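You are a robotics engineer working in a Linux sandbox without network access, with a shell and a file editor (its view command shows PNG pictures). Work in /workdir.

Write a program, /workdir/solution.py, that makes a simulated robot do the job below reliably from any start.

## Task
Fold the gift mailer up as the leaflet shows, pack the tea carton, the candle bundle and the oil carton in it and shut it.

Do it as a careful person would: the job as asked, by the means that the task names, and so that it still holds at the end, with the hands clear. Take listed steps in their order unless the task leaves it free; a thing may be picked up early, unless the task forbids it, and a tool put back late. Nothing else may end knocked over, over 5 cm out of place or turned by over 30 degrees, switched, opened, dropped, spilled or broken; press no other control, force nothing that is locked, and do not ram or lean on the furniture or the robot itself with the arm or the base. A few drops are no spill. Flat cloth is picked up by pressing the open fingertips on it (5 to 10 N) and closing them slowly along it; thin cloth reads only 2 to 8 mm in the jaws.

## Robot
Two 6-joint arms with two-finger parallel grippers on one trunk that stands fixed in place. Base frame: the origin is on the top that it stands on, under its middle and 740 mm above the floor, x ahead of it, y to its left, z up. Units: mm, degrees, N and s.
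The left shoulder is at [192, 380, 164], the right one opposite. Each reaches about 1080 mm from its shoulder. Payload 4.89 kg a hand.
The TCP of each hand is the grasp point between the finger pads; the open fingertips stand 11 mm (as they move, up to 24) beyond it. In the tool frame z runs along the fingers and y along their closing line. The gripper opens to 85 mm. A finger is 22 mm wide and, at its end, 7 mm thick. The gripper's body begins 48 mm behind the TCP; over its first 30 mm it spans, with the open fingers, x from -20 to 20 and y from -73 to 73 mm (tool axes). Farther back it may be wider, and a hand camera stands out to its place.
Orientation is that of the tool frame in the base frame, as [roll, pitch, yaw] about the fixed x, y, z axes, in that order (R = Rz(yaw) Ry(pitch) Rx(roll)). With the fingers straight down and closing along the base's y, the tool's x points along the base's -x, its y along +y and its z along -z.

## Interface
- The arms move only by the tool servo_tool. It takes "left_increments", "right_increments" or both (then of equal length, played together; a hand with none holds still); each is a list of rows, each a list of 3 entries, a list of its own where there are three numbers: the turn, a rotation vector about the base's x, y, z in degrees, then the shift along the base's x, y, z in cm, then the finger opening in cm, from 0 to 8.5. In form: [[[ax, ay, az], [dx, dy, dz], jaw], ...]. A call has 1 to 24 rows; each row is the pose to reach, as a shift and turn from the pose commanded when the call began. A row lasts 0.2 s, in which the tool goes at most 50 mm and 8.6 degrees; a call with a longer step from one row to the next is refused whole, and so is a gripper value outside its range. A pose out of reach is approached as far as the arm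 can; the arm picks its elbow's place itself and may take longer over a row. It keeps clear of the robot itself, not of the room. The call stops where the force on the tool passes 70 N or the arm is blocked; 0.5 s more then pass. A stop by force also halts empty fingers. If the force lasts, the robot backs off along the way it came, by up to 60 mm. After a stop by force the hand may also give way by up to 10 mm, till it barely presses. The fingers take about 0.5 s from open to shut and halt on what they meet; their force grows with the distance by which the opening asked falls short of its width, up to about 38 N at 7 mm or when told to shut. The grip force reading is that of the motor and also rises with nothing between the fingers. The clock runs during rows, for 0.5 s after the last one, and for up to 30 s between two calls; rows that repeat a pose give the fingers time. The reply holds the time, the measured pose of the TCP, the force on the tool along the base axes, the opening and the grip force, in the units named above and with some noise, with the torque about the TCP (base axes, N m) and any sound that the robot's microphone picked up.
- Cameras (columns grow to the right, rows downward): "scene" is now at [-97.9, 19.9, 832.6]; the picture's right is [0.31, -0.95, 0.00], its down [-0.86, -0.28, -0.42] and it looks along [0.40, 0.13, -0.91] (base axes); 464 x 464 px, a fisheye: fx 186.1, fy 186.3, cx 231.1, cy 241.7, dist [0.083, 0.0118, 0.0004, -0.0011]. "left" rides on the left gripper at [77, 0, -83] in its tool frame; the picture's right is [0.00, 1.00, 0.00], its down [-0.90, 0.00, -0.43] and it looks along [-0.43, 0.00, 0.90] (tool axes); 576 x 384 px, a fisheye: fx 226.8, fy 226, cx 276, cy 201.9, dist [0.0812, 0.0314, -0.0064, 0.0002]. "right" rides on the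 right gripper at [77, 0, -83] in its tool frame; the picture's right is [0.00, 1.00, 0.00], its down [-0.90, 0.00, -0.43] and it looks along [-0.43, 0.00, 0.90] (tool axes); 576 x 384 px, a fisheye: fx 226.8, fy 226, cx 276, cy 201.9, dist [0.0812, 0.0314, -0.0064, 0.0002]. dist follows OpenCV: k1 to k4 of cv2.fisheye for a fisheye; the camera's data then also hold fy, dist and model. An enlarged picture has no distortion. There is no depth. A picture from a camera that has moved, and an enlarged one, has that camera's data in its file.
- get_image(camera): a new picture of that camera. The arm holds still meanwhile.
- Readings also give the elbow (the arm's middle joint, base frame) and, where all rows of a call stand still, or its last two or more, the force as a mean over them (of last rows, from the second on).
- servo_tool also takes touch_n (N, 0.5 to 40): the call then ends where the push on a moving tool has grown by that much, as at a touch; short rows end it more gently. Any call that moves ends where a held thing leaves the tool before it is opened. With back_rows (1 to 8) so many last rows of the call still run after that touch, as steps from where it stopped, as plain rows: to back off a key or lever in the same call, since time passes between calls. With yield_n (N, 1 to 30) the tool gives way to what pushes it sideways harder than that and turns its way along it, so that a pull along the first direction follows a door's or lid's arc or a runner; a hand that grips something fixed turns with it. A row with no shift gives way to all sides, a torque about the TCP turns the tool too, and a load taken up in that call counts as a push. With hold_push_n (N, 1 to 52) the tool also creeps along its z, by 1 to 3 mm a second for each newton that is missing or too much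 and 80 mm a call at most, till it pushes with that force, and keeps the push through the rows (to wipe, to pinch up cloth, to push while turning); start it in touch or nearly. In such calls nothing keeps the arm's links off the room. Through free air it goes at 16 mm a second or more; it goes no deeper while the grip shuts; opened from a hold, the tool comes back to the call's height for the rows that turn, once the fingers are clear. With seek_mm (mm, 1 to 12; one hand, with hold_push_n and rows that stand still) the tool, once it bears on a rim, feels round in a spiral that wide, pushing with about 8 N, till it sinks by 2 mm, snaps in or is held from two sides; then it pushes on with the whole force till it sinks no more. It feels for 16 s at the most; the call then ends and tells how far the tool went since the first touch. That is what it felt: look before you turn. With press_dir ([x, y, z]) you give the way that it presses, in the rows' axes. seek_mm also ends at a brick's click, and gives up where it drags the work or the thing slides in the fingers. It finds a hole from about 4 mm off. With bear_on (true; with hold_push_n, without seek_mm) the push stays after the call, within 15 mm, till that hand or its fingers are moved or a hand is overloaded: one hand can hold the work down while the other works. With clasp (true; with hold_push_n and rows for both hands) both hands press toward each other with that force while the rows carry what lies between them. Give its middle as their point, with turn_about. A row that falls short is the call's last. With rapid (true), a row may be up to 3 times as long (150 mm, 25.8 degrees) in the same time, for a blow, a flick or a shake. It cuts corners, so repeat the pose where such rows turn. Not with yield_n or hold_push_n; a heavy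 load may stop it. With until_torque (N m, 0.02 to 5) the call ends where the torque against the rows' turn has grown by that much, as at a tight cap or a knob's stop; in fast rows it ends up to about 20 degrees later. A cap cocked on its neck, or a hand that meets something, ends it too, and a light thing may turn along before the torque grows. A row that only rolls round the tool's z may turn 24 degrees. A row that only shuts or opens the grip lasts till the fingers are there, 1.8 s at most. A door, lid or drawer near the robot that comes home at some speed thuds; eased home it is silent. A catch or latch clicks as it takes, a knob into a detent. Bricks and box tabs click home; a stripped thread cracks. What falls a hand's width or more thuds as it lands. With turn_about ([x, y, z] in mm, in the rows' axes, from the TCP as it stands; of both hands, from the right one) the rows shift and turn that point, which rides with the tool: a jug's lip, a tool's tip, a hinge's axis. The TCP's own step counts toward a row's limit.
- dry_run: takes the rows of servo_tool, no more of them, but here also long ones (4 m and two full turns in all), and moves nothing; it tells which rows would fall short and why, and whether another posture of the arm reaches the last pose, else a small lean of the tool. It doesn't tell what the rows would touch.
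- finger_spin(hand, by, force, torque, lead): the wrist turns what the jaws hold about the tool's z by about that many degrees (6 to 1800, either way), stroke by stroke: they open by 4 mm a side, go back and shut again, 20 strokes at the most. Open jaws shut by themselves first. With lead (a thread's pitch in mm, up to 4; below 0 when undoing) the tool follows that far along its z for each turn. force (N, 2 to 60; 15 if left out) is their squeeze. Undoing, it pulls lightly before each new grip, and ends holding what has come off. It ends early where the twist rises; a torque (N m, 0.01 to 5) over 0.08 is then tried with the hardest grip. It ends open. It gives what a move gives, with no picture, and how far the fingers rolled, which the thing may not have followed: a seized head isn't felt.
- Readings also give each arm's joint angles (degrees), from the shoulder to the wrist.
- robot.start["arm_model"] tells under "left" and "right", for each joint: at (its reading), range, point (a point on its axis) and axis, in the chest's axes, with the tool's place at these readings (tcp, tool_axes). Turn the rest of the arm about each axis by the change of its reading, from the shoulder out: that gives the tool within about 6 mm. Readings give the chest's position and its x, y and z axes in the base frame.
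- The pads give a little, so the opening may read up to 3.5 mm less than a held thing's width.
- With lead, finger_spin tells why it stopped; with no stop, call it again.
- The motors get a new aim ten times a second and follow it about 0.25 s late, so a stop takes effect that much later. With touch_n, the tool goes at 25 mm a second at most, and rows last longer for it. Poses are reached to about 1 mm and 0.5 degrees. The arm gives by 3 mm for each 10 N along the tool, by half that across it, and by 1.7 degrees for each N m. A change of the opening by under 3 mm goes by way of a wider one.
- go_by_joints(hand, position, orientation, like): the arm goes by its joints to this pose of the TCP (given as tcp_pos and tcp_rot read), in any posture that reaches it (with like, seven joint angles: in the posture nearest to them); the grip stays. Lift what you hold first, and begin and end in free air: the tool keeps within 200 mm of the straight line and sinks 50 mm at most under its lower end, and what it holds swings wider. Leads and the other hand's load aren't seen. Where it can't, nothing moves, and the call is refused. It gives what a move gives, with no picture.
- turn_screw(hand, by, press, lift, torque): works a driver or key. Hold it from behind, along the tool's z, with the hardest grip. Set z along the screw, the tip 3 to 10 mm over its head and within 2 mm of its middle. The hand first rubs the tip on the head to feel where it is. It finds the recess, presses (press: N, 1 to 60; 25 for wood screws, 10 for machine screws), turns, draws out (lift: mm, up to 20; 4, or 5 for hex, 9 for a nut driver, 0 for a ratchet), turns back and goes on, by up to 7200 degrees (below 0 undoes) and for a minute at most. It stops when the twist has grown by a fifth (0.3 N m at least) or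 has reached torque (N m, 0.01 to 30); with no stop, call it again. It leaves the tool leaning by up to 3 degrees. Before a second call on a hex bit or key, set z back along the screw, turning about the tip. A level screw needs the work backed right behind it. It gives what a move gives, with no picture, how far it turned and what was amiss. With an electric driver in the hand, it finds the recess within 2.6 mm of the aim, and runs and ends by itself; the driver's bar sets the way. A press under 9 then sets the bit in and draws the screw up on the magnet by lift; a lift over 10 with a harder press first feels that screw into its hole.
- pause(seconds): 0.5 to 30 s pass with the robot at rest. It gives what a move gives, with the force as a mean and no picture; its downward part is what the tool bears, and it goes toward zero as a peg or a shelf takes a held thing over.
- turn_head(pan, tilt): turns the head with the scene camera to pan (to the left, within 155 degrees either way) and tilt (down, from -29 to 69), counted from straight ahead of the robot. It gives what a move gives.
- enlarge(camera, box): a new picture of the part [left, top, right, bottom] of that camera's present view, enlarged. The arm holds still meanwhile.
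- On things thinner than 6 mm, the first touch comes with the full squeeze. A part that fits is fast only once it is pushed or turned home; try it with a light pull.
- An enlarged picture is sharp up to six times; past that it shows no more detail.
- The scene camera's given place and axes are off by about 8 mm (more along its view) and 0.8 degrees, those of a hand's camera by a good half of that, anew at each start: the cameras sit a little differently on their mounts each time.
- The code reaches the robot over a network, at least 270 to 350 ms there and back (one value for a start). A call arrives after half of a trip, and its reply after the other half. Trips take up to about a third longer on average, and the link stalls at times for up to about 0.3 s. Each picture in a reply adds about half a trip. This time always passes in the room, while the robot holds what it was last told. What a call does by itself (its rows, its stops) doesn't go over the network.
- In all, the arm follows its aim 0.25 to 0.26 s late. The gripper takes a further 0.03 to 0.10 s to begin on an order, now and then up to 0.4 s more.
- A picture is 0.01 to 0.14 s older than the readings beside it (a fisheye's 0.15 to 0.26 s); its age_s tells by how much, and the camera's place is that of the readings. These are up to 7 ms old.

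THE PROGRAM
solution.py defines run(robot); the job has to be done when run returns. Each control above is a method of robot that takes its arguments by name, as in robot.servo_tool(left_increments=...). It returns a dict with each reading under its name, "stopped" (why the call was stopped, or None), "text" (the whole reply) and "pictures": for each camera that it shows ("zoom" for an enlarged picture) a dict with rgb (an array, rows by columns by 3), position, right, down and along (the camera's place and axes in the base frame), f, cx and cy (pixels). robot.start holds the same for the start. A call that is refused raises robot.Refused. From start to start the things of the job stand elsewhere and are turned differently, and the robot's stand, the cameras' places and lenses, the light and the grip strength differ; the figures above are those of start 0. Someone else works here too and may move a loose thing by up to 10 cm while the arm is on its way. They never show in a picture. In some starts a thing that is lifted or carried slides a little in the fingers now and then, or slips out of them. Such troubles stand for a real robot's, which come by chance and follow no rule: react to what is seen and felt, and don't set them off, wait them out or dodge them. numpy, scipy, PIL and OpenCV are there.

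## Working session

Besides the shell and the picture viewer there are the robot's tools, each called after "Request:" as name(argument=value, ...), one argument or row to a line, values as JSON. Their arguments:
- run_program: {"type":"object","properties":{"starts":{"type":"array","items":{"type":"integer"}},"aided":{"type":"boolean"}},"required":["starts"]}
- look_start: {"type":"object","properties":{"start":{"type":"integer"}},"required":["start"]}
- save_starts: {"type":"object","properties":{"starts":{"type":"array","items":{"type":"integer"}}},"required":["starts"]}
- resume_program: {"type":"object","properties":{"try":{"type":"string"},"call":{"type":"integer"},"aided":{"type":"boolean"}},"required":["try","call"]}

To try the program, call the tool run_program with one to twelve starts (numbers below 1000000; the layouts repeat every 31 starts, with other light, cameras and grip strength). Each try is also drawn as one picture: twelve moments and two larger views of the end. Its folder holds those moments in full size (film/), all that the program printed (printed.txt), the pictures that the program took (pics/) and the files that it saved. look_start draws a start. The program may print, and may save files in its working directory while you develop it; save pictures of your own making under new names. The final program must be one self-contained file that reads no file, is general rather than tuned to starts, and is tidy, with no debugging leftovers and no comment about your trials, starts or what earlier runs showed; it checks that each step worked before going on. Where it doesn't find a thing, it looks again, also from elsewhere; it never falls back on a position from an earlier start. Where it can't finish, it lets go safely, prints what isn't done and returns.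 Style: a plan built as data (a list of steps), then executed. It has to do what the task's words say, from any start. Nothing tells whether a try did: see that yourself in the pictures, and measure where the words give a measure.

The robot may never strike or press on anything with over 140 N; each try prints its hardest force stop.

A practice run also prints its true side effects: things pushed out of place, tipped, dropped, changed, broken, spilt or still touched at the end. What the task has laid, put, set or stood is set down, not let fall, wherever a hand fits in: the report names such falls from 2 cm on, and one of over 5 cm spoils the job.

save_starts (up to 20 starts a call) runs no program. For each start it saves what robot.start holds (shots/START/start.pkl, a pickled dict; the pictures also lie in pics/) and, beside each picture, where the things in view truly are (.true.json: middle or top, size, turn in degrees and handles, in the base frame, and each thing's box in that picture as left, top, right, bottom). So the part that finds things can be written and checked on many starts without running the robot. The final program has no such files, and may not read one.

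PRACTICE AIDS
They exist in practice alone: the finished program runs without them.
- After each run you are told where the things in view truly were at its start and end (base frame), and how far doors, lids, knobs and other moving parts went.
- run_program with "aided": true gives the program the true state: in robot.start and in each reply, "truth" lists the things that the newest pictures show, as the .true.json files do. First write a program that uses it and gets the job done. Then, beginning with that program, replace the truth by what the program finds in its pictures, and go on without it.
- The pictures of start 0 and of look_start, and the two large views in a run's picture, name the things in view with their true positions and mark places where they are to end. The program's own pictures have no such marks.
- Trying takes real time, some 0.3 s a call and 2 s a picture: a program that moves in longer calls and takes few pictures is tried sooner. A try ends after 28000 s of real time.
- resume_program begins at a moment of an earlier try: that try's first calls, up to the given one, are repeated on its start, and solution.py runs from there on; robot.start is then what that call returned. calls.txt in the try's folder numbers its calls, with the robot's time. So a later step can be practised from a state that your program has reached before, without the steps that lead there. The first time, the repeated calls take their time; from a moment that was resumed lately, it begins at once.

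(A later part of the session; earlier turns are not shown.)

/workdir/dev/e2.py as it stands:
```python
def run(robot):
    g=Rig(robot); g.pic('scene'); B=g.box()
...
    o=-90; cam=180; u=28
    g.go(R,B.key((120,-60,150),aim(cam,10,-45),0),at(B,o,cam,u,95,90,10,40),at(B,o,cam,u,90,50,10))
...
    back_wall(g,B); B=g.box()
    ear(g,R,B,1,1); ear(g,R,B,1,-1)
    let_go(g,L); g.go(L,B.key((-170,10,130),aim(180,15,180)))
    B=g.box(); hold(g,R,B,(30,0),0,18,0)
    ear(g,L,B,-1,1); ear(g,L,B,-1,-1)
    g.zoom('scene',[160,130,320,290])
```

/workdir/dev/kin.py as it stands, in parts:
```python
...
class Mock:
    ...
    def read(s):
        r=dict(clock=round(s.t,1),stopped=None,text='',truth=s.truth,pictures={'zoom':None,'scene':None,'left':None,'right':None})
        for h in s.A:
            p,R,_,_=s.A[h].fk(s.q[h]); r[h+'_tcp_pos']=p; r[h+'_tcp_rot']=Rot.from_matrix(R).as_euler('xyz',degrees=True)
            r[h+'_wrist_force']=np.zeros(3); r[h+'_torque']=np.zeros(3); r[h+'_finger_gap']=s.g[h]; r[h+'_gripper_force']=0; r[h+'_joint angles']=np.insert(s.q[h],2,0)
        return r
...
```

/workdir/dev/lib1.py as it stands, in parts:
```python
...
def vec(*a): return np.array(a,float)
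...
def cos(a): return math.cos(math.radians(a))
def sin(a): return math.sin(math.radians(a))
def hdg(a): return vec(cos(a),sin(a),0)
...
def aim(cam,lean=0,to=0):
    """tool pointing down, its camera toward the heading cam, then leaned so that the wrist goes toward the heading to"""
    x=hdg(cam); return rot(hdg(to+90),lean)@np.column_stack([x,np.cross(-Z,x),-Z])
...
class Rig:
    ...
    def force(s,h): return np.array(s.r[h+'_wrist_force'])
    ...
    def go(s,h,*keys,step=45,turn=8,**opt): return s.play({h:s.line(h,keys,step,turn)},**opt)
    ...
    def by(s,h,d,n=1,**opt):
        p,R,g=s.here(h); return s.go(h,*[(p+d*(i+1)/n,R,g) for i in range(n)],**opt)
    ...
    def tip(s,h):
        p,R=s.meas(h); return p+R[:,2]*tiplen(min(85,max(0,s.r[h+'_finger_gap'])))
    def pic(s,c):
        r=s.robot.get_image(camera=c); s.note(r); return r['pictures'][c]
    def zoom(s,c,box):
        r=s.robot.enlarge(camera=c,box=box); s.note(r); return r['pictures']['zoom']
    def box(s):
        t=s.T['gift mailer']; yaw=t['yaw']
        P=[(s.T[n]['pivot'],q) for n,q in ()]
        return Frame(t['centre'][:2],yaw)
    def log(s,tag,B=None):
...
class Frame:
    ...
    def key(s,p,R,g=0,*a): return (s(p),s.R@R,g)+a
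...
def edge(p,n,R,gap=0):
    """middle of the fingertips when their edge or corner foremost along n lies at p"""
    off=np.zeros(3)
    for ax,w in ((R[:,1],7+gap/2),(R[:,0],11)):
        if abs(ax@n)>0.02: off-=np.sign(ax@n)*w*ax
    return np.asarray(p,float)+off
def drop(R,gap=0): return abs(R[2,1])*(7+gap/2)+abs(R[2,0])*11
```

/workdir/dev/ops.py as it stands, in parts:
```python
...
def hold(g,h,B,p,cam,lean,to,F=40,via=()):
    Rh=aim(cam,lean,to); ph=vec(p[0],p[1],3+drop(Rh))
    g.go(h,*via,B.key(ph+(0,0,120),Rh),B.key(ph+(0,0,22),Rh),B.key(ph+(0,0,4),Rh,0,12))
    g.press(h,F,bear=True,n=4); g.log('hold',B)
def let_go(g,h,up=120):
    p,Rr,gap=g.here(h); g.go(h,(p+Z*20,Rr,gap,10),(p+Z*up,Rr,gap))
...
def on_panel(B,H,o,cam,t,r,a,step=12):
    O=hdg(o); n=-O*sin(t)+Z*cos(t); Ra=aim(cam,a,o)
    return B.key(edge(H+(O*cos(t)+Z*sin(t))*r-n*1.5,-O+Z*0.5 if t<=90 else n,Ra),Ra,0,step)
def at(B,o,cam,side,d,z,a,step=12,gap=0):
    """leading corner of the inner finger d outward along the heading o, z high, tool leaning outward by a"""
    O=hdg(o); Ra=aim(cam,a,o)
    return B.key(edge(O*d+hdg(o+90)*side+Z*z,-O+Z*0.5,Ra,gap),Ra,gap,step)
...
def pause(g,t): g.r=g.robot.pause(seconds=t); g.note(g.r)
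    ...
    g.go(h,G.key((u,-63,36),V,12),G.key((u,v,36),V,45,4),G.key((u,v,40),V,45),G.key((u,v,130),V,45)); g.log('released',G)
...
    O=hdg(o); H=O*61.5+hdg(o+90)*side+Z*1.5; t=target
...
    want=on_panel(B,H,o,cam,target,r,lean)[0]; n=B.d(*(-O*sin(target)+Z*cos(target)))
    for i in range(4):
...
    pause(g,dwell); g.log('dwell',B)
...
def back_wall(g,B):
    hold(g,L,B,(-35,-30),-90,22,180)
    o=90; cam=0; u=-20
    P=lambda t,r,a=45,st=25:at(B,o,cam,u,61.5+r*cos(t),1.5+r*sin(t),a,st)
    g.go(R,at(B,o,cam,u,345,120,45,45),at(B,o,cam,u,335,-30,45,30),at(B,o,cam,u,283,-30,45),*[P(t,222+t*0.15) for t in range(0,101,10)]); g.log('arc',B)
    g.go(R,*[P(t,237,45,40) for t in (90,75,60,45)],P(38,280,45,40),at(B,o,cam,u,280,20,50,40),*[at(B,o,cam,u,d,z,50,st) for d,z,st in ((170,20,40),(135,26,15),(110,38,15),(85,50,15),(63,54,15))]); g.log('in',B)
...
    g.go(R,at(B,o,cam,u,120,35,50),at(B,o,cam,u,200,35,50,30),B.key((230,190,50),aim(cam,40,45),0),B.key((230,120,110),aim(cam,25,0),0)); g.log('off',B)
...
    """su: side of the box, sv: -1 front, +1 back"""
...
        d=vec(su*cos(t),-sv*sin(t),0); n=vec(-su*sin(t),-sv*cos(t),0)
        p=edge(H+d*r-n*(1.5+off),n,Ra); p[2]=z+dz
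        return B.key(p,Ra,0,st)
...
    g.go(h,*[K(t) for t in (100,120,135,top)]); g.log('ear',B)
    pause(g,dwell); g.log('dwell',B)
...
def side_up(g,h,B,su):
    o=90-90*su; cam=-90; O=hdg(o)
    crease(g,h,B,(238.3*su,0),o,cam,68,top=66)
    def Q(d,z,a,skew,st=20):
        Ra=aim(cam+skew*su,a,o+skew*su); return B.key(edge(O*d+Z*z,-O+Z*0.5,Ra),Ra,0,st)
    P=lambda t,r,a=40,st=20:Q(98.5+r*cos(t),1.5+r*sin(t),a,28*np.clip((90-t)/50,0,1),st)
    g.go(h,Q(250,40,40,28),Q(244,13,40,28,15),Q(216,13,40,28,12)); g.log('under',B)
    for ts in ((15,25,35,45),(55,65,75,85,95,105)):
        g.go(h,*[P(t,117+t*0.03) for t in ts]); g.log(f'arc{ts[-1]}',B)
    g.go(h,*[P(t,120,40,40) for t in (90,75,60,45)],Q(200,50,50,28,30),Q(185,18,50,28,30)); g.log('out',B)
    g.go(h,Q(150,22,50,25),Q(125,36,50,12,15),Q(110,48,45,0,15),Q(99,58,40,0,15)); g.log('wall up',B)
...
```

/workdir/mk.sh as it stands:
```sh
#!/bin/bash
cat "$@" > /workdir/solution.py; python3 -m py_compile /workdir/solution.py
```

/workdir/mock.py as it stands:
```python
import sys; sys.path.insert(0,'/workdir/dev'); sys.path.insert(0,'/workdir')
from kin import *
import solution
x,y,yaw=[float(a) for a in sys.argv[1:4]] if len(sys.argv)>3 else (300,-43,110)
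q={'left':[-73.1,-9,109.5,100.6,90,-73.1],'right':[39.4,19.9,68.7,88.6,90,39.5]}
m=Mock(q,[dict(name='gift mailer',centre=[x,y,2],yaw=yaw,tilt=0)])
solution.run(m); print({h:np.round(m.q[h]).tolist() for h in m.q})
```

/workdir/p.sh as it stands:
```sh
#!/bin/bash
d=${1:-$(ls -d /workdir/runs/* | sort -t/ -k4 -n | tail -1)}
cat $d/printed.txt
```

Request:
resume_program(
  try="027_start0",
  call=53,
  aided=true,
)

```text
start 0: the program ran to its end; ended at 254 s after 39 calls; force stops 0; side effects: gift is still touched; picture: runs/035_start0/film.png
truly, at the start (base frame, mm): gift mailer middle [206.0, 221.0, 2.0], turned 106.0 degrees; tea carton middle [333.0, 618.0, 18.0], turned -91.0 degrees; gift mailer inside top [202.0, 220.0, 3.0], turned 106.0 degrees; candle bundle middle [173.0, 625.0, 18.0], turned -96.0 degrees; oil carton middle [253.0, 622.0, 20.0], turned -91.0 degrees; order board middle [248.0, 622.0, 4.0], turned -93.0 degrees; gift mailer left front ear middle [330.0, 128.0, 2.0], turned to -0.0 degrees (shut 90.0, open 0.0); gift mailer left inner wall middle [262.0, 22.0, 2.0], turned to 0.0 degrees (shut 90.0, open 0.0); gift mailer left wall top middle [252.0, 57.0, 2.0], turned to 0.0 degrees (shut 90.0, open 0.0); gift mailer left outer wall middle [242.0, 93.0, 2.0], turned to 0.0 degrees (shut 90.0, open 0.0); gift mailer front wall middle [297.0, 247.0, 2.0], turned to 0.0 degrees (shut 90.0, open 0.0)
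truly, at the end (base frame, mm): gift mailer middle [306.0, -22.0, 2.0], turned -90.0 degrees; tea carton middle [333.0, 618.0, 18.0], turned -91.0 degrees; gift mailer inside top [310.0, -22.0, 3.0], turned -90.0 degrees; candle bundle middle [173.0, 625.0, 18.0], turned -96.0 degrees; oil carton middle [253.0, 622.0, 20.0], turned -91.0 degrees; gift mailer front wall middle [248.0, -22.0, 35.0], turned to 96.3 degrees (shut 90.0, open 0.0); gift mailer back wall middle [402.0, -21.0, 2.0], turned to 0.1 degrees (shut 90.0, open 0.0); gift mailer right front ear middle [229.0, -137.0, 36.0], turned to -44.0 degrees (shut 90.0, open 0.0); gift mailer left back ear middle [400.0, 101.0, 2.0], turned to 0.3 degrees (shut 90.0, open 0.0); gift mailer left outer wall middle [306.0, 111.0, 2.0], turned to 0.1 degrees (shut 90.0, open 0.0); gift mailer left wall top middle [305.0, 148.0, 2.0], turned to -0.1 degrees (shut 90.0, open 0.0); gift mailer left front ear middle [229.0, 93.0, 36.0], turned to -44.0 degrees (shut 90.0, open 0.0); gift mailer lid middle [495.0, -21.0, 1.0], turned to -0.2 degrees (shut 90.0, open 0.0); gift mailer right outer wall middle [306.0, -154.0, 2.0], turned to 0.1 degrees (shut 90.0, open 0.0); gift mailer left lid wing middle [496.0, 92.0, 2.0], turned to 0.2 degrees (shut 90.0, open 0.0); gift mailer right back ear middle [401.0, -144.0, 2.0], turned to 0.5 degrees (shut 90.0, open 0.0)
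truly, parts that move: gift mailer left front ear turns from 90 (shut) to 0 (open) degrees: -0 at the start, -78.2 to -0 on the way, -44 at the end; gift mailer left inner wall turns from 90 (shut) to 0 (open) degrees: 0 at the start, -0.1 to 0 on the way, -0.1 at the end; gift mailer left wall top turns from 90 (shut) to 0 (open) degrees: 0 at the start, -0.1 to 0 on the way, -0.1 at the end; gift mailer left outer wall turns from 90 (shut) to 0 (open) degrees: 0 at the start, 0 to 0.1 on the way, 0.1 at the end; gift mailer front wall turns from 90 (shut) to 0 (open) degrees: 0 at the start, 0 to 161.2 on the way, 96.3 at the end; gift mailer right inner wall turns from 90 (shut) to 0 (open) degrees: -0 at the start, -0 to -0 on the way, -0 at the end; gift mailer right wall top turns from 90 (shut) to 0 (open) degrees: -0.1 at the start, -0.1 to -0.1 on the way, -0.1 at the end; gift mailer right front ear turns from 90 (shut) to 0 (open) degrees: -1 at the start, -78.2 to -1 on the way, -44 at the end
90 t0 FW=137 LFE=-9 RFE=-9
[20] at150 t=188.7 L:-30.5,41.6,6.4 F(-1.3,-5.8,40.2) g0 R:28.2,-25.0,30.6 F(2.7,-6.6,7.6) g0 | 304,-22,2 y-90 t0 FW=144 LFE=-19 RFE=-19
[21] at160 t=190.0 L:-30.4,41.4,6.2 F(-2.0,-4.7,38.4) g0 R:28.0,-21.5,25.7 F(7.3,-11.3,17.0) g0 | 304,-22,2 y-90 t0 FW=150 LFE=-36 RFE=-36
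[22] dwell t=196.8 L:-30.4,41.6,6.2 F(-1.7,-5.3,37.9) g0 R:28.1,-19.3,22.0 F(3.5,-3.7,7.6) g0 | 305,-22,2 y-90 t0 FW=155 LFE=-59 RFE=-59
[23] rest t=199.5 L:-30.4,41.6,6.2 F(-2.3,-4.2,39.2) g0 R:28.5,-88.3,49.3 F(-0.5,0.2,-0.4) g0 | 305,-22,2 y-90 t0 FW=92 LFE=-32 RFE=-32
[25] at130 t=202.6 L:-30.4,41.7,6.2 F(-2.2,-5.3,39.2) g0 R:26.4,-35.4,40.9 F(-0.4,-2.0,1.7) g0 | 305,-22,2 y-90 t0 FW=127 LFE=-32 RFE=-32
[26] at140 t=203.9 L:-30.4,41.7,6.2 F(-2.5,-5.9,38.8) g0 R:26.7,-29.5,35.6 F(0.3,-1.5,1.7) g0 | 305,-22,2 y-90 t0 FW=136 LFE=-32 RFE=-32
[27] at150 t=205.3 L:-30.4,41.7,6.2 F(-2.3,-4.7,37.9) g0 R:27.2,-23.7,28.7 F(-0.3,-3.6,3.0) g0 | 305,-22,2 y-90 t0 FW=146 LFE=-33 RFE=-33
[28] at160 t=206.5 L:-30.4,41.7,6.2 F(-3.7,-4.2,38.7) g0 R:27.2,-19.7,22.5 F(1.4,-5.6,8.6) g0 | 305,-22,2 y-90 t0 FW=154 LFE=-56 RFE=-56
[29] at170 t=207.8 L:-30.4,41.8,6.2 F(-2.0,-3.5,38.7) g0 R:27.1,-17.2,17.1 F(4.6,-11.5,19.1) g0 | 305,-22,2 y-90 t0 FW=161 LFE=-77 RFE=-77
[30] dwell t=214.7 L:-30.4,42.2,6.3 F(-2.4,-3.3,38.3) g0 R:27.0,-16.8,17.1 F(4.2,-10.7,19.1) g0 | 305,-22,2 y-90 t0 FW=161 LFE=-78 RFE=-78
[31] rest t=217.4 L:-30.4,42.2,6.3 F(-2.9,-3.1,38.3) g0 R:26.5,-85.9,48.6 F(-0.2,0.0,0.2) g0 | 305,-22,2 y-90 t0 FW=96 LFE=-44 RFE=-44
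[33] at130 t=220.6 L:-30.4,42.2,6.3 F(-2.6,-2.9,37.8) g0 R:28.7,-36.8,41.0 F(0.8,0.3,1.1) g0 | 305,-22,2 y-90 t0 FW=126 LFE=-44 RFE=-44
[34] at140 t=221.9 L:-30.4,42.3,6.3 F(-2.1,-3.1,37.6) g0 R:28.6,-31.1,34.4 F(-0.7,0.3,1.0) g0 | 305,-22,2 y-90 t0 FW=136 LFE=-44 RFE=-44
[35] at150 t=223.2 L:-30.4,42.3,6.3 F(-1.5,-2.3,37.8) g0 R:28.3,-25.7,27.2 F(0.1,-0.6,2.2) g0 | 305,-22,2 y-90 t0 FW=146 LFE=-44 RFE=-44
[36] at160 t=224.4 L:-30.4,42.3,6.3 F(-2.5,-2.7,38.1) g0 R:28.3,-21.9,21.2 F(-1.6,-3.0,5.1) g0 | 305,-22,2 y-90 t0 FW=154 LFE=-59 RFE=-59
[37] at170 t=225.7 L:-30.4,42.3,6.3 F(-1.0,-3.2,37.6) g0 R:28.3,-19.6,16.4 F(4.0,-7.7,16.3) g0 | 305,-22,2 y-90 t0 FW=161 LFE=-77 RFE=-77
[38] dwell t=251.6 L:-30.5,43.1,6.3 F(-2.3,-1.5,38.3) g0 R:28.1,-19.1,16.5 F(2.6,-7.8,17.4) g0 | 306,-22,2 y-90 t0 FW=161 LFE=-77 RFE=-77
[39] rest t=254.2 L:-30.5,43.1,6.3 F(-2.9,-0.6,38.0) g0 R:28.4,-88.5,48.2 F(-0.0,-0.7,-0.4) g0 | 306,-22,2 y-90 t0 FW=96 LFE=-44 RFE=-44
```

```bash
cd /workdir; ./p.sh | grep -v '^[a-z]' | sed 's/L:[^R]*R:/R:/' | cut -c1-200 | head -18
```

```text
[3] hold t=145.9 R:278.6,-0.6,200.3 F(-1.3,-0.8,-0.8) g0 | 303,-21,2 y-90 t0 FW=80 LFE=-1
[7] at130 t=157.3 R:28.0,-37.2,41.1 F(-0.3,-1.6,0.5) g0 | 303,-21,2 y-90 t0 FW=127 LFE=-1 RFE=-1
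[8] at140 t=158.6 R:27.7,-31.2,35.5 F(-0.6,-2.7,3.9) g0 | 303,-21,2 y-90 t0 FW=136 LFE=-2 RFE=-2
[9] dwell t=165.5 R:27.8,-30.8,35.5 F(-1.0,-2.5,3.3) g0 | 304,-21,2 y-90 t0 FW=136 LFE=-3 RFE=-3
[10] rest t=167.7 R:28.2,-88.0,47.9 F(0.1,-0.0,0.2) g0 | 304,-21,2 y-90 t0 FW=80 LFE=-1 RFE=-1
[12] at130 t=171.1 R:28.3,-36.0,41.3 F(0.1,-2.1,0.2) g0 | 304,-21,2 y-90 t0 FW=128 LFE=-1 RFE=-1
[13] at140 t=172.4 R:28.2,-29.6,35.7 F(2.0,-4.0,4.6) g0 | 304,-21,2 y-90 t0 FW=136 LFE=-3 RFE=-3
[14] at150 t=173.7 R:28.1,-25.4,30.8 F(0.6,-8.3,10.3) g0 | 304,-21,2 y-90 t0 FW=143 LFE=-16 RFE=-16
[15] dwell t=180.6 R:28.1,-24.3,30.0 F(-0.2,-4.7,7.5) g0 | 304,-22,2 y-90 t0 FW=145 LFE=-22 RFE=-22
[16] rest t=183.1 R:28.2,-86.3,47.1 F(0.4,-0.3,1.2) g0 | 304,-22,2 y-90 t0 FW=86 LFE=-9 RFE=-9
[18] at130 t=186.1 R:28.7,-36.1,40.6 F(0.2,-1.1,-0.1) g0 | 304,-22,2 y-90 t0 FW=127 LFE=-9 RFE=-9
[19] at140 t=187.5 R:28.3,-29.6,35.8 F(0.7,-2.4,-0.1) g0 | 304,-22,2 y-90 t0 FW=137 LFE=-9 RFE=-9
[20] at150 t=188.7 R:28.2,-25.0,30.6 F(2.7,-6.6,7.6) g0 | 304,-22,2 y-90 t0 FW=144 LFE=-19 RFE=-19
[21] at160 t=190.0 R:28.0,-21.5,25.7 F(7.3,-11.3,17.0) g0 | 304,-22,2 y-90 t0 FW=150 LFE=-36 RFE=-36
[22] dwell t=196.8 R:28.1,-19.3,22.0 F(3.5,-3.7,7.6) g0 | 305,-22,2 y-90 t0 FW=155 LFE=-59 RFE=-59
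[23] rest t=199.5 R:28.5,-88.3,49.3 F(-0.5,0.2,-0.4) g0 | 305,-22,2 y-90 t0 FW=92 LFE=-32 RFE=-32
[25] at130 t=202.6 R:26.4,-35.4,40.9 F(-0.4,-2.0,1.7) g0 | 305,-22,2 y-90 t0 FW=127 LFE=-32 RFE=-32
[26] at140 t=203.9 R:26.7,-29.5,35.6 F(0.3,-1.5,1.7) g0 | 305,-22,2 y-90 t0 FW=136 LFE=-32 RFE=-32
```

```bash
cd /workdir; python3 - <<'E'
s=open('dev/ops.py').read()
a=s.index('def overfold'); b=s.index('def back_wall')
s=s[:a]+'''def overfold(g,h,B,o,cam,side,lean,r,target,dwell=5):
    O=hdg(o); H=O*61.5+hdg(o+90)*side+Z*1.5; t=target
    g.go(h,*[on_panel(B,H,o,cam,a,r,lean) for a in (100,115,130)],*[on_panel(B,H,o,cam,a,r,lean,2.5) for a in (140,150,t+3)])
    want=on_panel(B,H,o,cam,target,r,lean)[0]; n=B.d(*(-O*sin(target)+Z*cos(target)))
    for i in range(4):
        short=(want-g.tip(h))@n; g.log(f'over short {short:.1f}',B)
        if short<1 or np.linalg.norm(g.force(h))>35: break
        g.by(h,n*min(5,short*1.3),4)
    pause(g,dwell); g.log('dwell',B)
    g.go(h,*[on_panel(B,H,o,cam,a,r,lean) for a in (140,120,100,85)])
'''+s[b:]
s=s.replace("overfold(g,R,B,o,cam,u,48,53,146)","overfold(g,R,B,o,cam,u,48,53,159)")
a=s.index('def ear'); b=s.index('def side_up')
s=s[:a]+'''def ear(g,h,B,su,sv,top=156,dwell=5):
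    """su: side of the box, sv: -1 front, +1 back"""
    Ra=aim(90-90*su,45 if sv>0 else 8,90-90*su); z=22; r=43; H=vec(94*su,61.5*sv,z)
    def K(t,off=0,dz=0,st=12,r=r):
        d=vec(su*cos(t),-sv*sin(t),0); n=vec(-su*sin(t),-sv*cos(t),0)
        p=edge(H+d*r-n*(1.5+off),n,Ra); p[2]=z+dz
        return B.key(p,Ra,0,st)
    way=[K(0,0,70,45,90),K(-20,0,0,30,90),K(-50,0,0,30,90),K(-62,0,0,30,70),K(-66,0,0,20)] if sv>0 else [K(-30,0,70,45,70),K(-68,0,60,45),K(-68,0,0,30)]
    g.go(h,B.key((165*su,30 if sv>0 else 0,100),Ra,0),*way); g.log('behind',B)
    g.go(h,*[K(t) for t in range(-45,90,20)]); g.log('ear75',B)
    g.go(h,*[K(t) for t in (100,120,135,top)]); g.log('ear',B)
    pause(g,dwell); g.log('dwell',B)
    g.go(h,*[K(t,0,0,20) for t in (130,105,80)],B.key((135*su,15*sv,45),Ra,0),B.key((160*su,25 if sv>0 else 0,100),Ra,0)); g.log('off',B)
'''+s[b:]
open('dev/ops.py','w').write(s)
open('dev/e2.py','w').write('''def run(robot):
    g=Rig(robot); g.pic('scene'); B=g.box()
    hold(g,L,B,(-30,38),170,22,170)
    o=-90; cam=180; u=28
    g.go(R,B.key((120,-60,150),aim(cam,10,-45),0),at(B,o,cam,u,95,90,10,40),at(B,o,cam,u,90,50,10))
    overfold(g,R,B,o,cam,u,8,50,158)
    g.go(R,at(B,o,cam,u,90,60,10),at(B,o,cam,u,90,130,10,40),B.key((250,0,200),aim(0),0)); g.log('off',B)
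    let_go(g,L); B=g.box()
    back_wall(g,B); B=g.box()
    ear(g,R,B,1,1); ear(g,R,B,1,-1)
    let_go(g,L); g.go(L,B.key((-170,10,130),aim(180,15,180)))
    B=g.box(); hold(g,R,B,(30,0),0,18,0)
    ear(g,L,B,-1,1); ear(g,L,B,-1,-1)
    g.zoom('scene',[160,130,320,290])
''')
E
./mk.sh dev/lib1.py dev/ops.py dev/e2.py;  python3 mock.py 305 -21 -90 | grep '!!'
```

```text
   !! call 4: L.w2-R.cam 37, L.palm-R.cam 5 {'right': [45.0, 8.0, 135.0, 149.0, 96.0, 134.0]}
   !! call 5: L.w2-R.cam 38, L.palm-R.cam 13 {'right': [50.0, 0.0, 136.0, 142.0, 96.0, 140.0]}
   !! call 11: right fast joint -34, right.palm-table -29 {'right': [18.0, 57.0, 51.0, 64.0, 77.0, -77.0]}
   !! call 19: right elbow 2 {'right': [-8.0, 2.0, 157.0, 150.0, 46.0, -101.0]}
   !! call 20: right elbow 1 {'right': [3.0, 11.0, 153.0, 167.0, 45.0, -86.0]}
   !! call 21: right elbow 1 {'right': [-19.0, -23.0, 150.0, 109.0, 48.0, -115.0]}
   !! call 31: left elbow 4 {'left': [1.0, 9.0, 155.0, 165.0, 45.0, -89.0]}
   !! call 32: left elbow 3 {'left': [11.0, 16.0, 150.0, 177.0, 46.0, -75.0]}
   !! call 33: left elbow 3 {'left': [-9.0, -19.0, 151.0, 123.0, 46.0, -103.0]}
```

```bash
cd /workdir; sed -i 's/45 if sv>0 else 8/35 if sv>0 else 8/' dev/ops.py; sed -i 's/o=-90; cam=180; u=28/o=-90; cam=0; u=28/' dev/e2.py; ./mk.sh dev/lib1.py dev/ops.py dev/e2.py;  python3 mock.py 305 -21 -90 | grep '!!'
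```

```text
   !! call 10: right fast joint -34, right.palm-table -29 {'right': [18.0, 57.0, 51.0, 64.0, 77.0, -77.0]}
   !! call 19: right elbow 4 {'right': [9.0, 6.0, 150.0, 162.0, 56.0, -79.0]}
   !! call 20: right elbow 4 {'right': [-10.0, -24.0, 148.0, 117.0, 56.0, -103.0]}
```

Request:
resume_program(
  try="027_start0",
  call=53,
  aided=true,
)

```text
start 0: the program ran to its end; ended at 285 s after 46 calls; force stops 1, the hardest at 70 N; side effects: gift is still touched; picture: runs/036_start0/film.png
truly, at the start (base frame, mm): gift mailer middle [206.0, 221.0, 2.0], turned 106.0 degrees; tea carton middle [333.0, 618.0, 18.0], turned -91.0 degrees; gift mailer inside top [202.0, 220.0, 3.0], turned 106.0 degrees; candle bundle middle [173.0, 625.0, 18.0], turned -96.0 degrees; oil carton middle [253.0, 622.0, 20.0], turned -91.0 degrees; order board middle [248.0, 622.0, 4.0], turned -93.0 degrees; gift mailer left front ear middle [330.0, 128.0, 2.0], turned to -0.0 degrees (shut 90.0, open 0.0); gift mailer left inner wall middle [262.0, 22.0, 2.0], turned to 0.0 degrees (shut 90.0, open 0.0); gift mailer left wall top middle [252.0, 57.0, 2.0], turned to 0.0 degrees (shut 90.0, open 0.0); gift mailer left outer wall middle [242.0, 93.0, 2.0], turned to 0.0 degrees (shut 90.0, open 0.0); gift mailer front wall middle [297.0, 247.0, 2.0], turned to 0.0 degrees (shut 90.0, open 0.0)
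truly, at the end (base frame, mm): gift mailer middle [330.0, 18.0, 2.0], turned -66.0 degrees; tea carton middle [333.0, 618.0, 18.0], turned -91.0 degrees; gift mailer inside top [333.0, 19.0, 3.0], turned -66.0 degrees; candle bundle middle [173.0, 625.0, 18.0], turned -96.0 degrees; oil carton middle [253.0, 622.0, 20.0], turned -91.0 degrees; gift mailer front wall middle [267.0, -10.0, 34.0], turned to 77.1 degrees (shut 90.0, open 0.0); gift mailer right back ear middle [406.0, -55.0, 38.0], turned to 83.9 degrees (shut 90.0, open 0.0); gift mailer back wall middle [391.0, 45.0, 35.0], turned to 80.7 degrees (shut 90.0, open 0.0); gift mailer right front ear middle [316.0, -122.0, 33.0], turned to -1.3 degrees (shut 90.0, open 0.0); gift mailer right outer wall middle [383.0, -103.0, 2.0], turned to 0.1 degrees (shut 90.0, open 0.0); gift mailer left front ear middle [254.0, 84.0, 39.0], turned to 97.1 degrees (shut 90.0, open 0.0); gift mailer left wall top middle [261.0, 173.0, 2.0], turned to -0.2 degrees (shut 90.0, open 0.0); gift mailer left outer wall middle [276.0, 139.0, 2.0], turned to 0.2 degrees (shut 90.0, open 0.0); gift mailer left inner wall middle [246.0, 207.0, 2.0], turned to -0.1 degrees (shut 90.0, open 0.0); gift mailer left back ear middle [356.0, 159.0, 31.0], turned to -32.5 degrees (shut 90.0, open 0.0); gift mailer right wall top middle [399.0, -137.0, 2.0], turned to 0.5 degrees (shut 90.0, open 0.0)
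truly, parts that move: gift mailer left front ear turns from 90 (shut) to 0 (open) degrees: -0 at the start, -71.8 to 165.1 on the way, 97.1 at the end; gift mailer left inner wall turns from 90 (shut) to 0 (open) degrees: 0 at the start, -0.1 to 0 on the way, -0.1 at the end; gift mailer left wall top turns from 90 (shut) to 0 (open) degrees: 0 at the start, -0.2 to 0 on the way, -0.2 at the end; gift mailer left outer wall turns from 90 (shut) to 0 (open) degrees: 0 at the start, 0 to 0.6 on the way, 0.2 at the end; gift mailer front wall turns from 90 (shut) to 0 (open) degrees: 0 at the start, 0 to 159.2 on the way, 77.1 at the end; gift mailer right inner wall turns from 90 (shut) to 0 (open) degrees: -0 at the start, -0 to -0 on the way, 0 at the end; gift mailer right wall top turns from 90 (shut) to 0 (open) degrees: -0.1 at the start, -0.1 to 0.9 on the way, 0.5 at the end; gift mailer right front ear turns from 90 (shut) to 0 (open) degrees: -1 at the start, -71.8 to 11.7 on the way, -1.3 at the end
e from after the stop); the commanded pose is now the mea
[31] off t=245.6 L:-39.3,-27.6,3.9 F(-0.5,0.7,5.1) g0 R:74.8,-30.0,23.8 F(0.2,0.1,0.7) g0 | 314,10,2 y-69 t0 BW=81 FW=96 LBE=-34 LFE=-39 RBE=84 RFE=-1
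[35] hold t=255.2 L:-132.1,54.6,129.6 F(-0.6,-0.6,-0.1) g0 R:30.1,-0.3,5.6 F(0.6,-9.6,35.3) g0 | 329,17,2 y-66 t0 BW=81 FW=82 LBE=-32 LLWG=-1 L=-49 RBE=84 RFE=-1
SHORT left hand out of reach, approached as far as the arm can row 5 (row 5: the arm would meet the robot's body; short by 4.0 mm and 2.0 degrees)
[36] behind t=257.1 L:-162.9,32.5,102.5 F(0.1,0.3,0.6) g0 R:30.1,-0.2,5.6 F(-0.1,-10.3,40.1) g0 | 329,17,2 y-66 t0 BW=81 FW=82 LBE=-32 LLWG=-1 RBE=84 RFE=-1
SHORT left hand out of reach, approached as far as the arm can row 1 (row 1: the arm would meet the robot's body; short by 9.0 mm and 0.0 degrees)
[37] ear75 t=258.2 L:-161.7,33.5,100.1 F(-0.1,0.3,-0.6) g0 R:30.2,-0.1,5.6 F(1.0,-10.0,39.6) g0 | 329,18,2 y-66 t0 BW=81 FW=82 LBE=-32 LLWG=-1 RBE=84 RFE=-1
SHORT left hand out of reach, approached as far as the arm can row 1 (row 1: the arm would meet the robot's body; short by 11.0 mm and 0.0 degrees)
[38] ear t=259.3 L:-161.7,33.7,100.1 F(-0.3,0.4,0.3) g0 R:30.2,-0.0,5.6 F(0.2,-10.3,39.8) g0 | 329,18,2 y-66 t0 BW=81 FW=82 LBE=-32 LLWG=-1 RBE=84 RFE=-1
[39] dwell t=265.1 L:-161.7,33.7,100.1 F(0.0,-0.2,-0.7) g0 R:30.2,0.2,5.6 F(0.5,-9.7,39.1) g0 | 329,18,2 y-66 t0 BW=81 FW=82 LBE=-32 LLWG=-1 RBE=84 RFE=-1
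SHORT left hand out of reach, approached as far as the arm can row 1 (row 1: the arm would meet the robot's body; short by 19.0 mm and 0.0 degrees)
[40] off t=266.2 L:-161.7,33.7,100.1 F(-0.3,0.0,0.6) g0 R:30.2,0.3,5.6 F(-0.0,-9.3,38.5) g0 | 329,18,2 y-66 t0 BW=81 FW=82 LBE=-32 LLWG=-1 RBE=84 RFE=-1
[41] behind t=269.4 L:-98.2,-110.5,22.6 F(-0.3,0.0,-0.6) g0 R:30.0,0.3,5.6 F(-0.3,-9.5,38.2) g0 | 329,18,2 y-66 t0 BW=81 FW=82 LFE=-39 L=-49 RBE=84 RFE=-1
[42] ear75 t=273.3 L:-116.0,-26.5,21.1 F(-2.2,0.6,0.0) g0 R:30.0,0.4,5.6 F(0.0,-8.8,37.7) g0 | 329,18,2 y-66 t0 BW=81 FW=82 LBE=-32 LFE=74 RBE=84 RFE=-1
[43] ear t=275.8 L:-66.4,-33.4,21.2 F(-0.3,1.1,1.2) g0 R:30.0,0.5,5.6 F(0.7,-8.4,38.4) g0 | 329,18,2 y-66 t0 BW=81 FW=73 LBE=-32 LFE=165 RBE=84 RFE=-1
[44] dwell t=281.6 L:-66.3,-34.3,21.3 F(-0.0,0.2,0.8) g0 R:30.0,0.6,5.6 F(0.0,-7.5,37.7) g0 | 329,18,2 y-66 t0 BW=81 FW=72 LBE=-32 LFE=165 RBE=84 RFE=-1
[45] off t=284.7 L:-160.2,0.8,98.3 F(-0.1,1.3,-0.8) g0 R:30.0,0.7,5.6 F(-0.0,-7.3,37.6) g0 | 330,18,2 y-66 t0 BW=81 FW=77 LBE=-32 LFE=97 RBE=84 RFE=-1
```

```bash
cd /workdir; ./p.sh | grep -v '^[a-z]' | cut -c1-230 | head -24
```

```text
[3] hold t=145.3 L:-31.9,40.8,6.2 F(-3.1,-6.2,38.8) g0 R:278.6,-0.6,200.3 F(-1.3,-0.8,-0.8) g0 | 303,-21,2 y-90 t0 FW=80 LFE=-1
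[5] over short 5.1 t=153.1 L:-31.8,41.0,6.3 F(-2.7,-6.3,40.2) g0 R:28.2,-23.3,25.8 F(4.1,-8.4,17.7) g0 | 303,-22,2 y-90 t0 FW=149 LFE=-34 RFE=-34
[6] over short -2.2 t=154.8 L:-31.8,41.1,6.3 F(-3.9,-5.9,41.9) g0 R:28.3,-20.2,19.3 F(3.0,-1.0,13.4) g0 | 303,-22,2 y-90 t0 FW=159 LFE=-70 RFE=-70
[7] dwell t=160.6 L:-31.8,41.1,6.3 F(-3.2,-5.2,41.2) g0 R:28.3,-20.1,19.0 F(2.0,-1.0,12.2) g0 | 303,-22,2 y-90 t0 FW=159 LFE=-72 RFE=-72
[9] off t=166.2 L:-31.7,41.2,6.3 F(-3.5,-5.1,41.2) g0 R:247.3,0.8,198.8 F(0.4,-0.2,0.4) g0 | 303,-22,2 y-90 t0 FW=94 LFE=-40
[12] hold t=174.2 L:-34.7,-30.4,2.9 F(-1.5,-7.7,40.5) g0 R:246.5,1.2,198.7 F(1.2,-0.0,-0.2) g0 | 303,-22,2 y-90 t0 FW=94 LFE=-40 RFE=-40
[14] arc t=184.6 L:-34.5,-30.3,2.9 F(-0.0,-7.2,38.8) g0 R:22.9,25.2,230.6 F(0.6,0.6,0.8) g0 | 303,-22,2 y-90 t0 BW=93 FW=94 LFE=-40 L=10 RFE=-40 TF=3
[16] in t=191.7 L:-34.5,-30.0,2.9 F(-0.5,-6.6,40.2) g0 R:19.3,67.7,49.2 F(-2.1,2.6,-2.7) g0 | 303,-22,2 y-90 t0 BW=88 FW=94 LFE=-40 L=1
[17] over short 7.0 t=196.9 L:-34.5,-30.4,2.9 F(-1.3,-9.8,39.3) g0 R:19.3,11.9,33.1 F(-0.2,11.6,22.2) g0 | 302,-22,2 y-91 t0 BW=148 FW=94 LBE=-31 LFE=-40 LLWG=-2 L=-76 RBE=-31
[18] over short -0.3 t=198.6 L:-34.5,-30.4,3.0 F(-2.1,-12.3,39.0) g0 R:19.4,8.7,26.5 F(-0.2,9.1,17.3) g0 | 302,-22,2 y-91 t0 BW=156 FW=94 LBE=-60 LFE=-40 LLWG=-2 L=-84 RBE=-60
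[19] dwell t=204.4 L:-34.6,-30.2,3.0 F(-2.4,-12.0,39.3) g0 R:19.2,8.1,25.5 F(0.0,7.3,14.4) g0 | 303,-22,2 y-91 t0 BW=158 FW=94 LBE=-66 LFE=-40 LLWG=-2 L=-85 RBE=-66
[21] off t=211.4 L:-34.4,-29.9,2.8 F(-1.8,-6.7,39.7) g0 R:229.5,119.2,110.2 F(-0.6,-0.5,0.0) g0 | 303,-22,2 y-91 t0 BW=84 FW=94 LBE=-36 LFE=-40 L=-43 RBE=-36 RFE=-40
[22] behind t=214.6 L:-35.4,-29.4,3.1 F(-5.4,-5.6,39.6) g0 R:106.9,112.6,25.6 F(22.3,8.3,8.1) g0 | 305,-20,2 y-89 t0 BW=99 FW=94 LBE=-36 LFE=-40 RBE=-34
[23] ear75 t=218.4 L:-35.3,-29.4,3.1 F(-5.6,-5.6,40.2) g0 R:117.0,29.0,20.1 F(1.3,-0.9,0.3) g0 | 305,-20,2 y-89 t0 BW=92 FW=94 LBE=-36 LFE=-40 RBE=71 RFE=-40 RLWG=-1
[24] ear t=220.8 L:-35.3,-29.3,3.1 F(-6.2,-5.4,40.2) g0 R:64.4,36.4,21.2 F(0.2,-1.6,-0.2) g0 | 305,-20,2 y-89 t0 BW=81 FW=94 LBE=-36 LFE=-40 RBE=145 RFE=-40 RLWG=-1
[25] dwell t=226.7 L:-35.2,-29.1,3.1 F(-4.6,-4.0,40.1) g0 R:64.6,36.0,21.0 F(0.4,-0.3,0.5) g0 | 305,-20,2 y-89 t0 BW=81 FW=94 LBE=-36 LFE=-40 RBE=144 RFE=-40 RLWG=-1
[26] off t=228.9 L:-35.1,-29.1,3.1 F(-5.8,-3.4,40.5) g0 R:157.3,25.5,99.2 F(0.1,-0.1,0.4) g0 | 305,-20,2 y-89 t0 BW=81 FW=94 LBE=-36 LFE=-40 RBE=84 RLWG=-1
[27] behind t=232.1 L:-35.0,-29.0,3.1 F(-5.4,-4.4,39.4) g0 R:101.1,-108.3,22.6 F(0.1,0.2,0.4) g0 | 305,-20,2 y-89 t0 BW=81 FW=94 LBE=-36 LFE=-40 RBE=84 RFE=-39
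[28] ear75 t=236.0 L:-36.8,-22.8,3.2 F(-12.3,15.9,37.6) g0 R:120.9,-30.1,21.4 F(14.2,-10.0,4.6) g0 | 316,-12,2 y-81 t0 BW=81 FW=101 LBE=-35 LFE=-40 RBE=84 RFE=12 RWT=1
[29] ear t=238.5 L:-40.4,-30.1,3.1 F(-23.6,-4.8,42.4) g0 R:74.8,-32.6,24.4 F(39.8,10.8,7.4) g0 | 313,9,2 y-73 t0 BW=81 FW=99 LBE=-34 LFE=-39 LOW=1 RBE=84 RFE=-1 RWT=1
[30] dwell t=244.4 L:-40.5,-30.1,3.1 F(-24.0,-2.8,38.5) g0 R:74.2,-33.4,24.0 F(38.9,7.2,9.6) g0 | 313,10,2 y-73 t0 BW=81 FW=99 LBE=-34 LFE=-39 LOW=1 RBE=84 RFE=-1 RWT=1
STOP stopped in row 2 (left hand): the force on the tool passed its limit at 70 N (the readings are from after the stop); the commanded pose is now the mea
[31] off t=245.6 L:-39.3,-27.6,3.9 F(-0.5,0.7,5.1) g0 R:74.8,-30.0,23.8 F(0.2,0.1,0.7) g0 | 314,10,2 y-69 t0 BW=81 FW=96 LBE=-34 LFE=-39 RBE=84 RFE=-1
[35] hold t=255.2 L:-132.1,54.6,129.6 F(-0.6,-0.6,-0.1) g0 R:30.1,-0.3,5.6 F(0.6,-9.6,35.3) g0 | 329,17,2 y-66 t0 BW=81 FW=82 LBE=-32 LLWG=-1 L=-49 RBE=84 RFE=-1
```

```bash
cd /workdir; python3 - <<'E'
s=open('dev/ops.py').read()
s=s.replace("hold(g,L,B,(-35,-30),-90,22,180)","hold(g,L,B,(-35,-37),-90,22,-135)")
s=s.replace("overfold(g,R,B,o,cam,u,48,53,159)","overfold(g,R,B,o,cam,u,48,53,161)")
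a=s.index('def ear'); b=s.index('def side_up')
s=s[:a]+'''def ear(g,h,B,su,sv,top=156,dwell=5):
    """su: side of the box, sv: -1 front, +1 back"""
    o=90-90*su; H=vec(94*su,61.5*sv,0)
    def pose(t):
        f=np.clip((60-t)/100,0,1); return aim(o+25*f*su,28+17*f,o+25*f*su) if sv>0 else aim(o,8,o)
    def K(t,z,off=0,r=45,st=12):
        d=vec(su*cos(t),-sv*sin(t),0); n=vec(-su*sin(t),-sv*cos(t),0); Ra=pose(t)
        p=edge(H+d*r-n*(1.5+off),n,Ra); p[2]=z+drop(Ra)
        return B.key(p,Ra,0,st)
    way=[K(0,70,0,100,45),K(-40,12,0,95,30),K(-42,8,12,80,20),K(-42,7,10,50)] if sv>0 else [K(-30,90,0,70,45),K(-42,75,16,45,45),K(-42,7,14,45,30)]
    g.go(h,B.key((165*su,30 if sv>0 else 0,100),pose(90),0),*way); g.log('behind',B)
    g.go(h,*[K(t,z) for t,z in ((-35,7),(-15,7),(0,7),(15,9),(30,13),(50,17),(70,19))]); g.log('ear70',B)
    g.go(h,*[K(t,z) for t,z in ((90,19),(110,18),(130,17),(top,16))]); g.log('ear',B)
    pause(g,dwell); g.log('dwell',B)
    g.go(h,*[K(t,z) for t,z in ((140,12),(120,8),(100,6),(80,6))],B.key((135*su,15*sv,45),pose(90),0),B.key((160*su,25 if sv>0 else 0,100),pose(90),0)); g.log('off',B)
'''+s[b:]
open('dev/ops.py','w').write(s)
s=open('dev/e2.py').read()
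s=s.replace("8,50,158)","8,50,151)")
open('dev/e2.py','w').write(s)
E
./mk.sh dev/lib1.py dev/ops.py dev/e2.py;  python3 mock.py 305 -21 -90 | grep '!!'
```

```text
   !! call 10: right fast joint -34, right.palm-table -29 {'right': [18.0, 57.0, 51.0, 64.0, 77.0, -77.0]}
   !! call 21: right elbow 5 {'right': [35.0, -10.0, 154.0, 149.0, 83.0, -55.0]}
   !! call 22: right elbow 4 {'right': [23.0, -6.0, 148.0, 145.0, 83.0, -66.0]}
```

Request:
resume_program(
  try="027_start0",
  call=53,
  aided=true,
)

```text
start 0: the program ran to its end; ended at 295 s after 45 calls; force stops 0; side effects: gift is still touched; picture: runs/037_start0/film.png
truly, at the start (base frame, mm): gift mailer middle [206.0, 221.0, 2.0], turned 106.0 degrees; tea carton middle [333.0, 618.0, 18.0], turned -91.0 degrees; gift mailer inside top [202.0, 220.0, 3.0], turned 106.0 degrees; candle bundle middle [173.0, 625.0, 18.0], turned -96.0 degrees; oil carton middle [253.0, 622.0, 20.0], turned -91.0 degrees; order board middle [248.0, 622.0, 4.0], turned -93.0 degrees; gift mailer left front ear middle [330.0, 128.0, 2.0], turned to -0.0 degrees (shut 90.0, open 0.0); gift mailer left inner wall middle [262.0, 22.0, 2.0], turned to 0.0 degrees (shut 90.0, open 0.0); gift mailer left wall top middle [252.0, 57.0, 2.0], turned to 0.0 degrees (shut 90.0, open 0.0); gift mailer left outer wall middle [242.0, 93.0, 2.0], turned to 0.0 degrees (shut 90.0, open 0.0); gift mailer front wall middle [297.0, 247.0, 2.0], turned to 0.0 degrees (shut 90.0, open 0.0)
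truly, at the end (base frame, mm): gift mailer middle [294.0, 9.0, 2.0], turned -87.0 degrees; tea carton middle [333.0, 618.0, 18.0], turned -91.0 degrees; gift mailer inside top [298.0, 10.0, 3.0], turned -87.0 degrees; candle bundle middle [173.0, 625.0, 18.0], turned -96.0 degrees; oil carton middle [253.0, 622.0, 20.0], turned -91.0 degrees; gift mailer front wall middle [227.0, 5.0, 35.0], turned to 79.9 degrees (shut 90.0, open 0.0); gift mailer right front ear middle [258.0, -100.0, 38.0], turned to 63.2 degrees (shut 90.0, open 0.0); gift mailer right outer wall middle [302.0, -123.0, 2.0], turned to 0.0 degrees (shut 90.0, open 0.0); gift mailer back wall middle [389.0, 15.0, 5.0], turned to 6.4 degrees (shut 90.0, open 0.0); gift mailer left front ear middle [248.0, 99.0, 39.0], turned to 95.2 degrees (shut 90.0, open 0.0); gift mailer left wall top middle [284.0, 179.0, 2.0], turned to -0.1 degrees (shut 90.0, open 0.0); gift mailer left outer wall middle [286.0, 142.0, 2.0], turned to 0.2 degrees (shut 90.0, open 0.0); gift mailer right back ear middle [395.0, -107.0, 5.0], turned to -0.0 degrees (shut 90.0, open 0.0); gift mailer left inner wall middle [282.0, 216.0, 2.0], turned to -0.1 degrees (shut 90.0, open 0.0); gift mailer right wall top middle [304.0, -160.0, 2.0], turned to 0.4 degrees (shut 90.0, open 0.0); gift mailer left back ear middle [381.0, 137.0, 5.0], turned to -0.4 degrees (shut 90.0, open 0.0)
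truly, parts that move: gift mailer left front ear turns from 90 (shut) to 0 (open) degrees: -0 at the start, -42.2 to 161.7 on the way, 95.2 at the end; gift mailer left inner wall turns from 90 (shut) to 0 (open) degrees: 0 at the start, -0.1 to 0 on the way, -0.1 at the end; gift mailer left wall top turns from 90 (shut) to 0 (open) degrees: 0 at the start, -0.1 to 0 on the way, -0.1 at the end; gift mailer left outer wall turns from 90 (shut) to 0 (open) degrees: 0 at the start, 0 to 6.7 on the way, 0.2 at the end; gift mailer front wall turns from 90 (shut) to 0 (open) degrees: 0 at the start, 0 to 150.5 on the way, 79.9 at the end; gift mailer right inner wall turns from 90 (shut) to 0 (open) degrees: -0 at the start, -0.1 to -0 on the way, 0 at the end; gift mailer right wall top turns from 90 (shut) to 0 (open) degrees: -0.1 at the start, -0.1 to 0.4 on the way, 0.4 at the end; gift mailer right front ear turns from 90 (shut) to 0 (open) degrees: -1 at the start, -42.2 to 109.3 on the way, 63.2 at the end
ll t=225.5 L:-34.9,-23.0,18.0 F(0.2,4.3,37.4) g0 R:64.6,35.8,21.9 F(-0.4,0.7,0.4) g0 | 289,-22,2 y-90 t0 BW=6 FW=97 LFE=-20 LOW=1 RBE=-1 RFE=-20
[25] off t=228.6 L:-34.9,-23.0,18.0 F(0.0,5.1,37.7) g0 R:157.9,24.7,100.3 F(-0.3,1.3,0.7) g0 | 289,-22,2 y-90 t0 BW=6 FW=97 LFE=-20 LOW=1 RBE=-1 RFE=-20
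[26] behind t=231.6 L:-35.0,-22.3,17.6 F(-2.4,5.6,41.5) g0 R:104.7,-110.5,8.2 F(0.4,0.6,-0.7) g0 | 289,-22,2 y-90 t0 BW=7 FW=98 LFE=-20 LOW=1 RFE=-20
[27] ear70 t=235.6 L:-35.6,-24.5,5.4 F(-9.3,-3.2,37.6) g0 R:122.7,-26.5,20.8 F(1.9,-0.4,0.6) g0 | 300,-4,2 y-79 t0 BW=9 FW=86 LFE=-20 RFE=29
[28] ear t=238.1 L:-39.3,-25.9,5.5 F(-16.9,-7.6,37.9) g0 R:71.7,-34.2,19.1 F(32.6,0.6,10.0) g0 | 293,11,2 y-87 t0 BW=9 FW=85 LFE=-20 RFE=109
[29] dwell t=244.1 L:-39.6,-25.8,5.5 F(-17.9,-6.4,38.8) g0 R:71.3,-34.7,18.9 F(28.5,2.3,5.3) g0 | 293,11,2 y-87 t0 BW=9 FW=85 LFE=-20 RFE=109
[30] off t=247.2 L:-38.0,-25.2,5.4 F(-13.8,-6.2,39.2) g0 R:159.4,-0.6,100.8 F(0.4,-0.1,-0.6) g0 | 293,10,2 y-87 t0 BW=9 FW=87 LFE=-20 RFE=63
[34] hold t=256.9 L:-137.1,11.8,128.1 F(-0.3,0.1,-0.7) g0 R:29.8,1.2,5.7 F(4.4,-9.3,39.5) g0 | 293,9,2 y-87 t0 BW=9 FW=86 LFE=-20 RFE=63
[35] behind t=260.6 L:-113.9,107.2,15.7 F(-0.6,-0.2,0.2) g0 R:29.8,1.3,5.7 F(3.4,-8.6,39.1) g0 | 293,9,2 y-87 t0 BW=6 FW=86 RFE=63
[36] ear70 t=264.7 L:-120.0,27.1,25.0 F(-0.2,-0.5,0.7) g0 R:29.7,1.4,5.7 F(4.2,-7.7,39.1) g0 | 293,9,2 y-87 t0 BW=6 FW=86 LFE=-20 RFE=63
[37] ear t=267.2 L:-63.5,34.0,18.8 F(0.9,0.2,0.0) g0 R:29.7,1.5,5.7 F(3.1,-8.4,38.6) g0 | 293,9,2 y-87 t0 BW=6 FW=86 LFE=-20 RFE=63
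[38] dwell t=273.1 L:-63.6,34.0,19.0 F(-0.4,0.3,0.3) g0 R:29.6,1.6,5.7 F(2.9,-7.6,39.8) g0 | 294,9,2 y-87 t0 BW=6 FW=86 LFE=-20 RFE=63
[39] off t=276.0 L:-161.1,24.1,100.1 F(0.2,0.4,-0.4) g0 R:29.6,1.8,5.7 F(2.4,-6.0,38.8) g0 | 294,9,2 y-87 t0 BW=6 FW=86 LFE=-20 RFE=63
[40] behind t=278.8 L:-105.8,-109.8,11.2 F(0.1,-0.3,1.3) g0 R:29.5,1.8,5.7 F(1.0,-5.2,38.6) g0 | 294,9,2 y-87 t0 BW=6 FW=87 LFE=-11 RFE=63
[41] ear70 t=282.5 L:-121.4,-25.0,22.4 F(-0.6,-1.1,0.5) g0 R:29.6,1.8,5.9 F(0.2,-5.5,38.7) g0 | 294,9,2 y-87 t0 BW=6 FW=90 LFE=72 RFE=63
[42] ear t=284.9 L:-62.6,-33.5,21.6 F(-2.6,1.4,6.3) g0 R:29.6,1.9,5.9 F(0.5,-5.7,38.6) g0 | 294,9,2 y-87 t0 BW=6 FW=82 LFE=162 RFE=63
[43] dwell t=290.8 L:-62.5,-33.7,21.5 F(-1.7,-0.4,6.0) g0 R:29.6,2.0,5.9 F(1.5,-5.4,37.5) g0 | 294,9,2 y-87 t0 BW=6 FW=82 LFE=162 RFE=63
[44] off t=293.9 L:-159.4,1.1,101.3 F(0.0,-1.2,1.1) g0 R:29.6,2.0,5.9 F(0.6,-5.0,39.0) g0 | 294,9,2 y-87 t0 BW=6 FW=80 LFE=95 RFE=63
```

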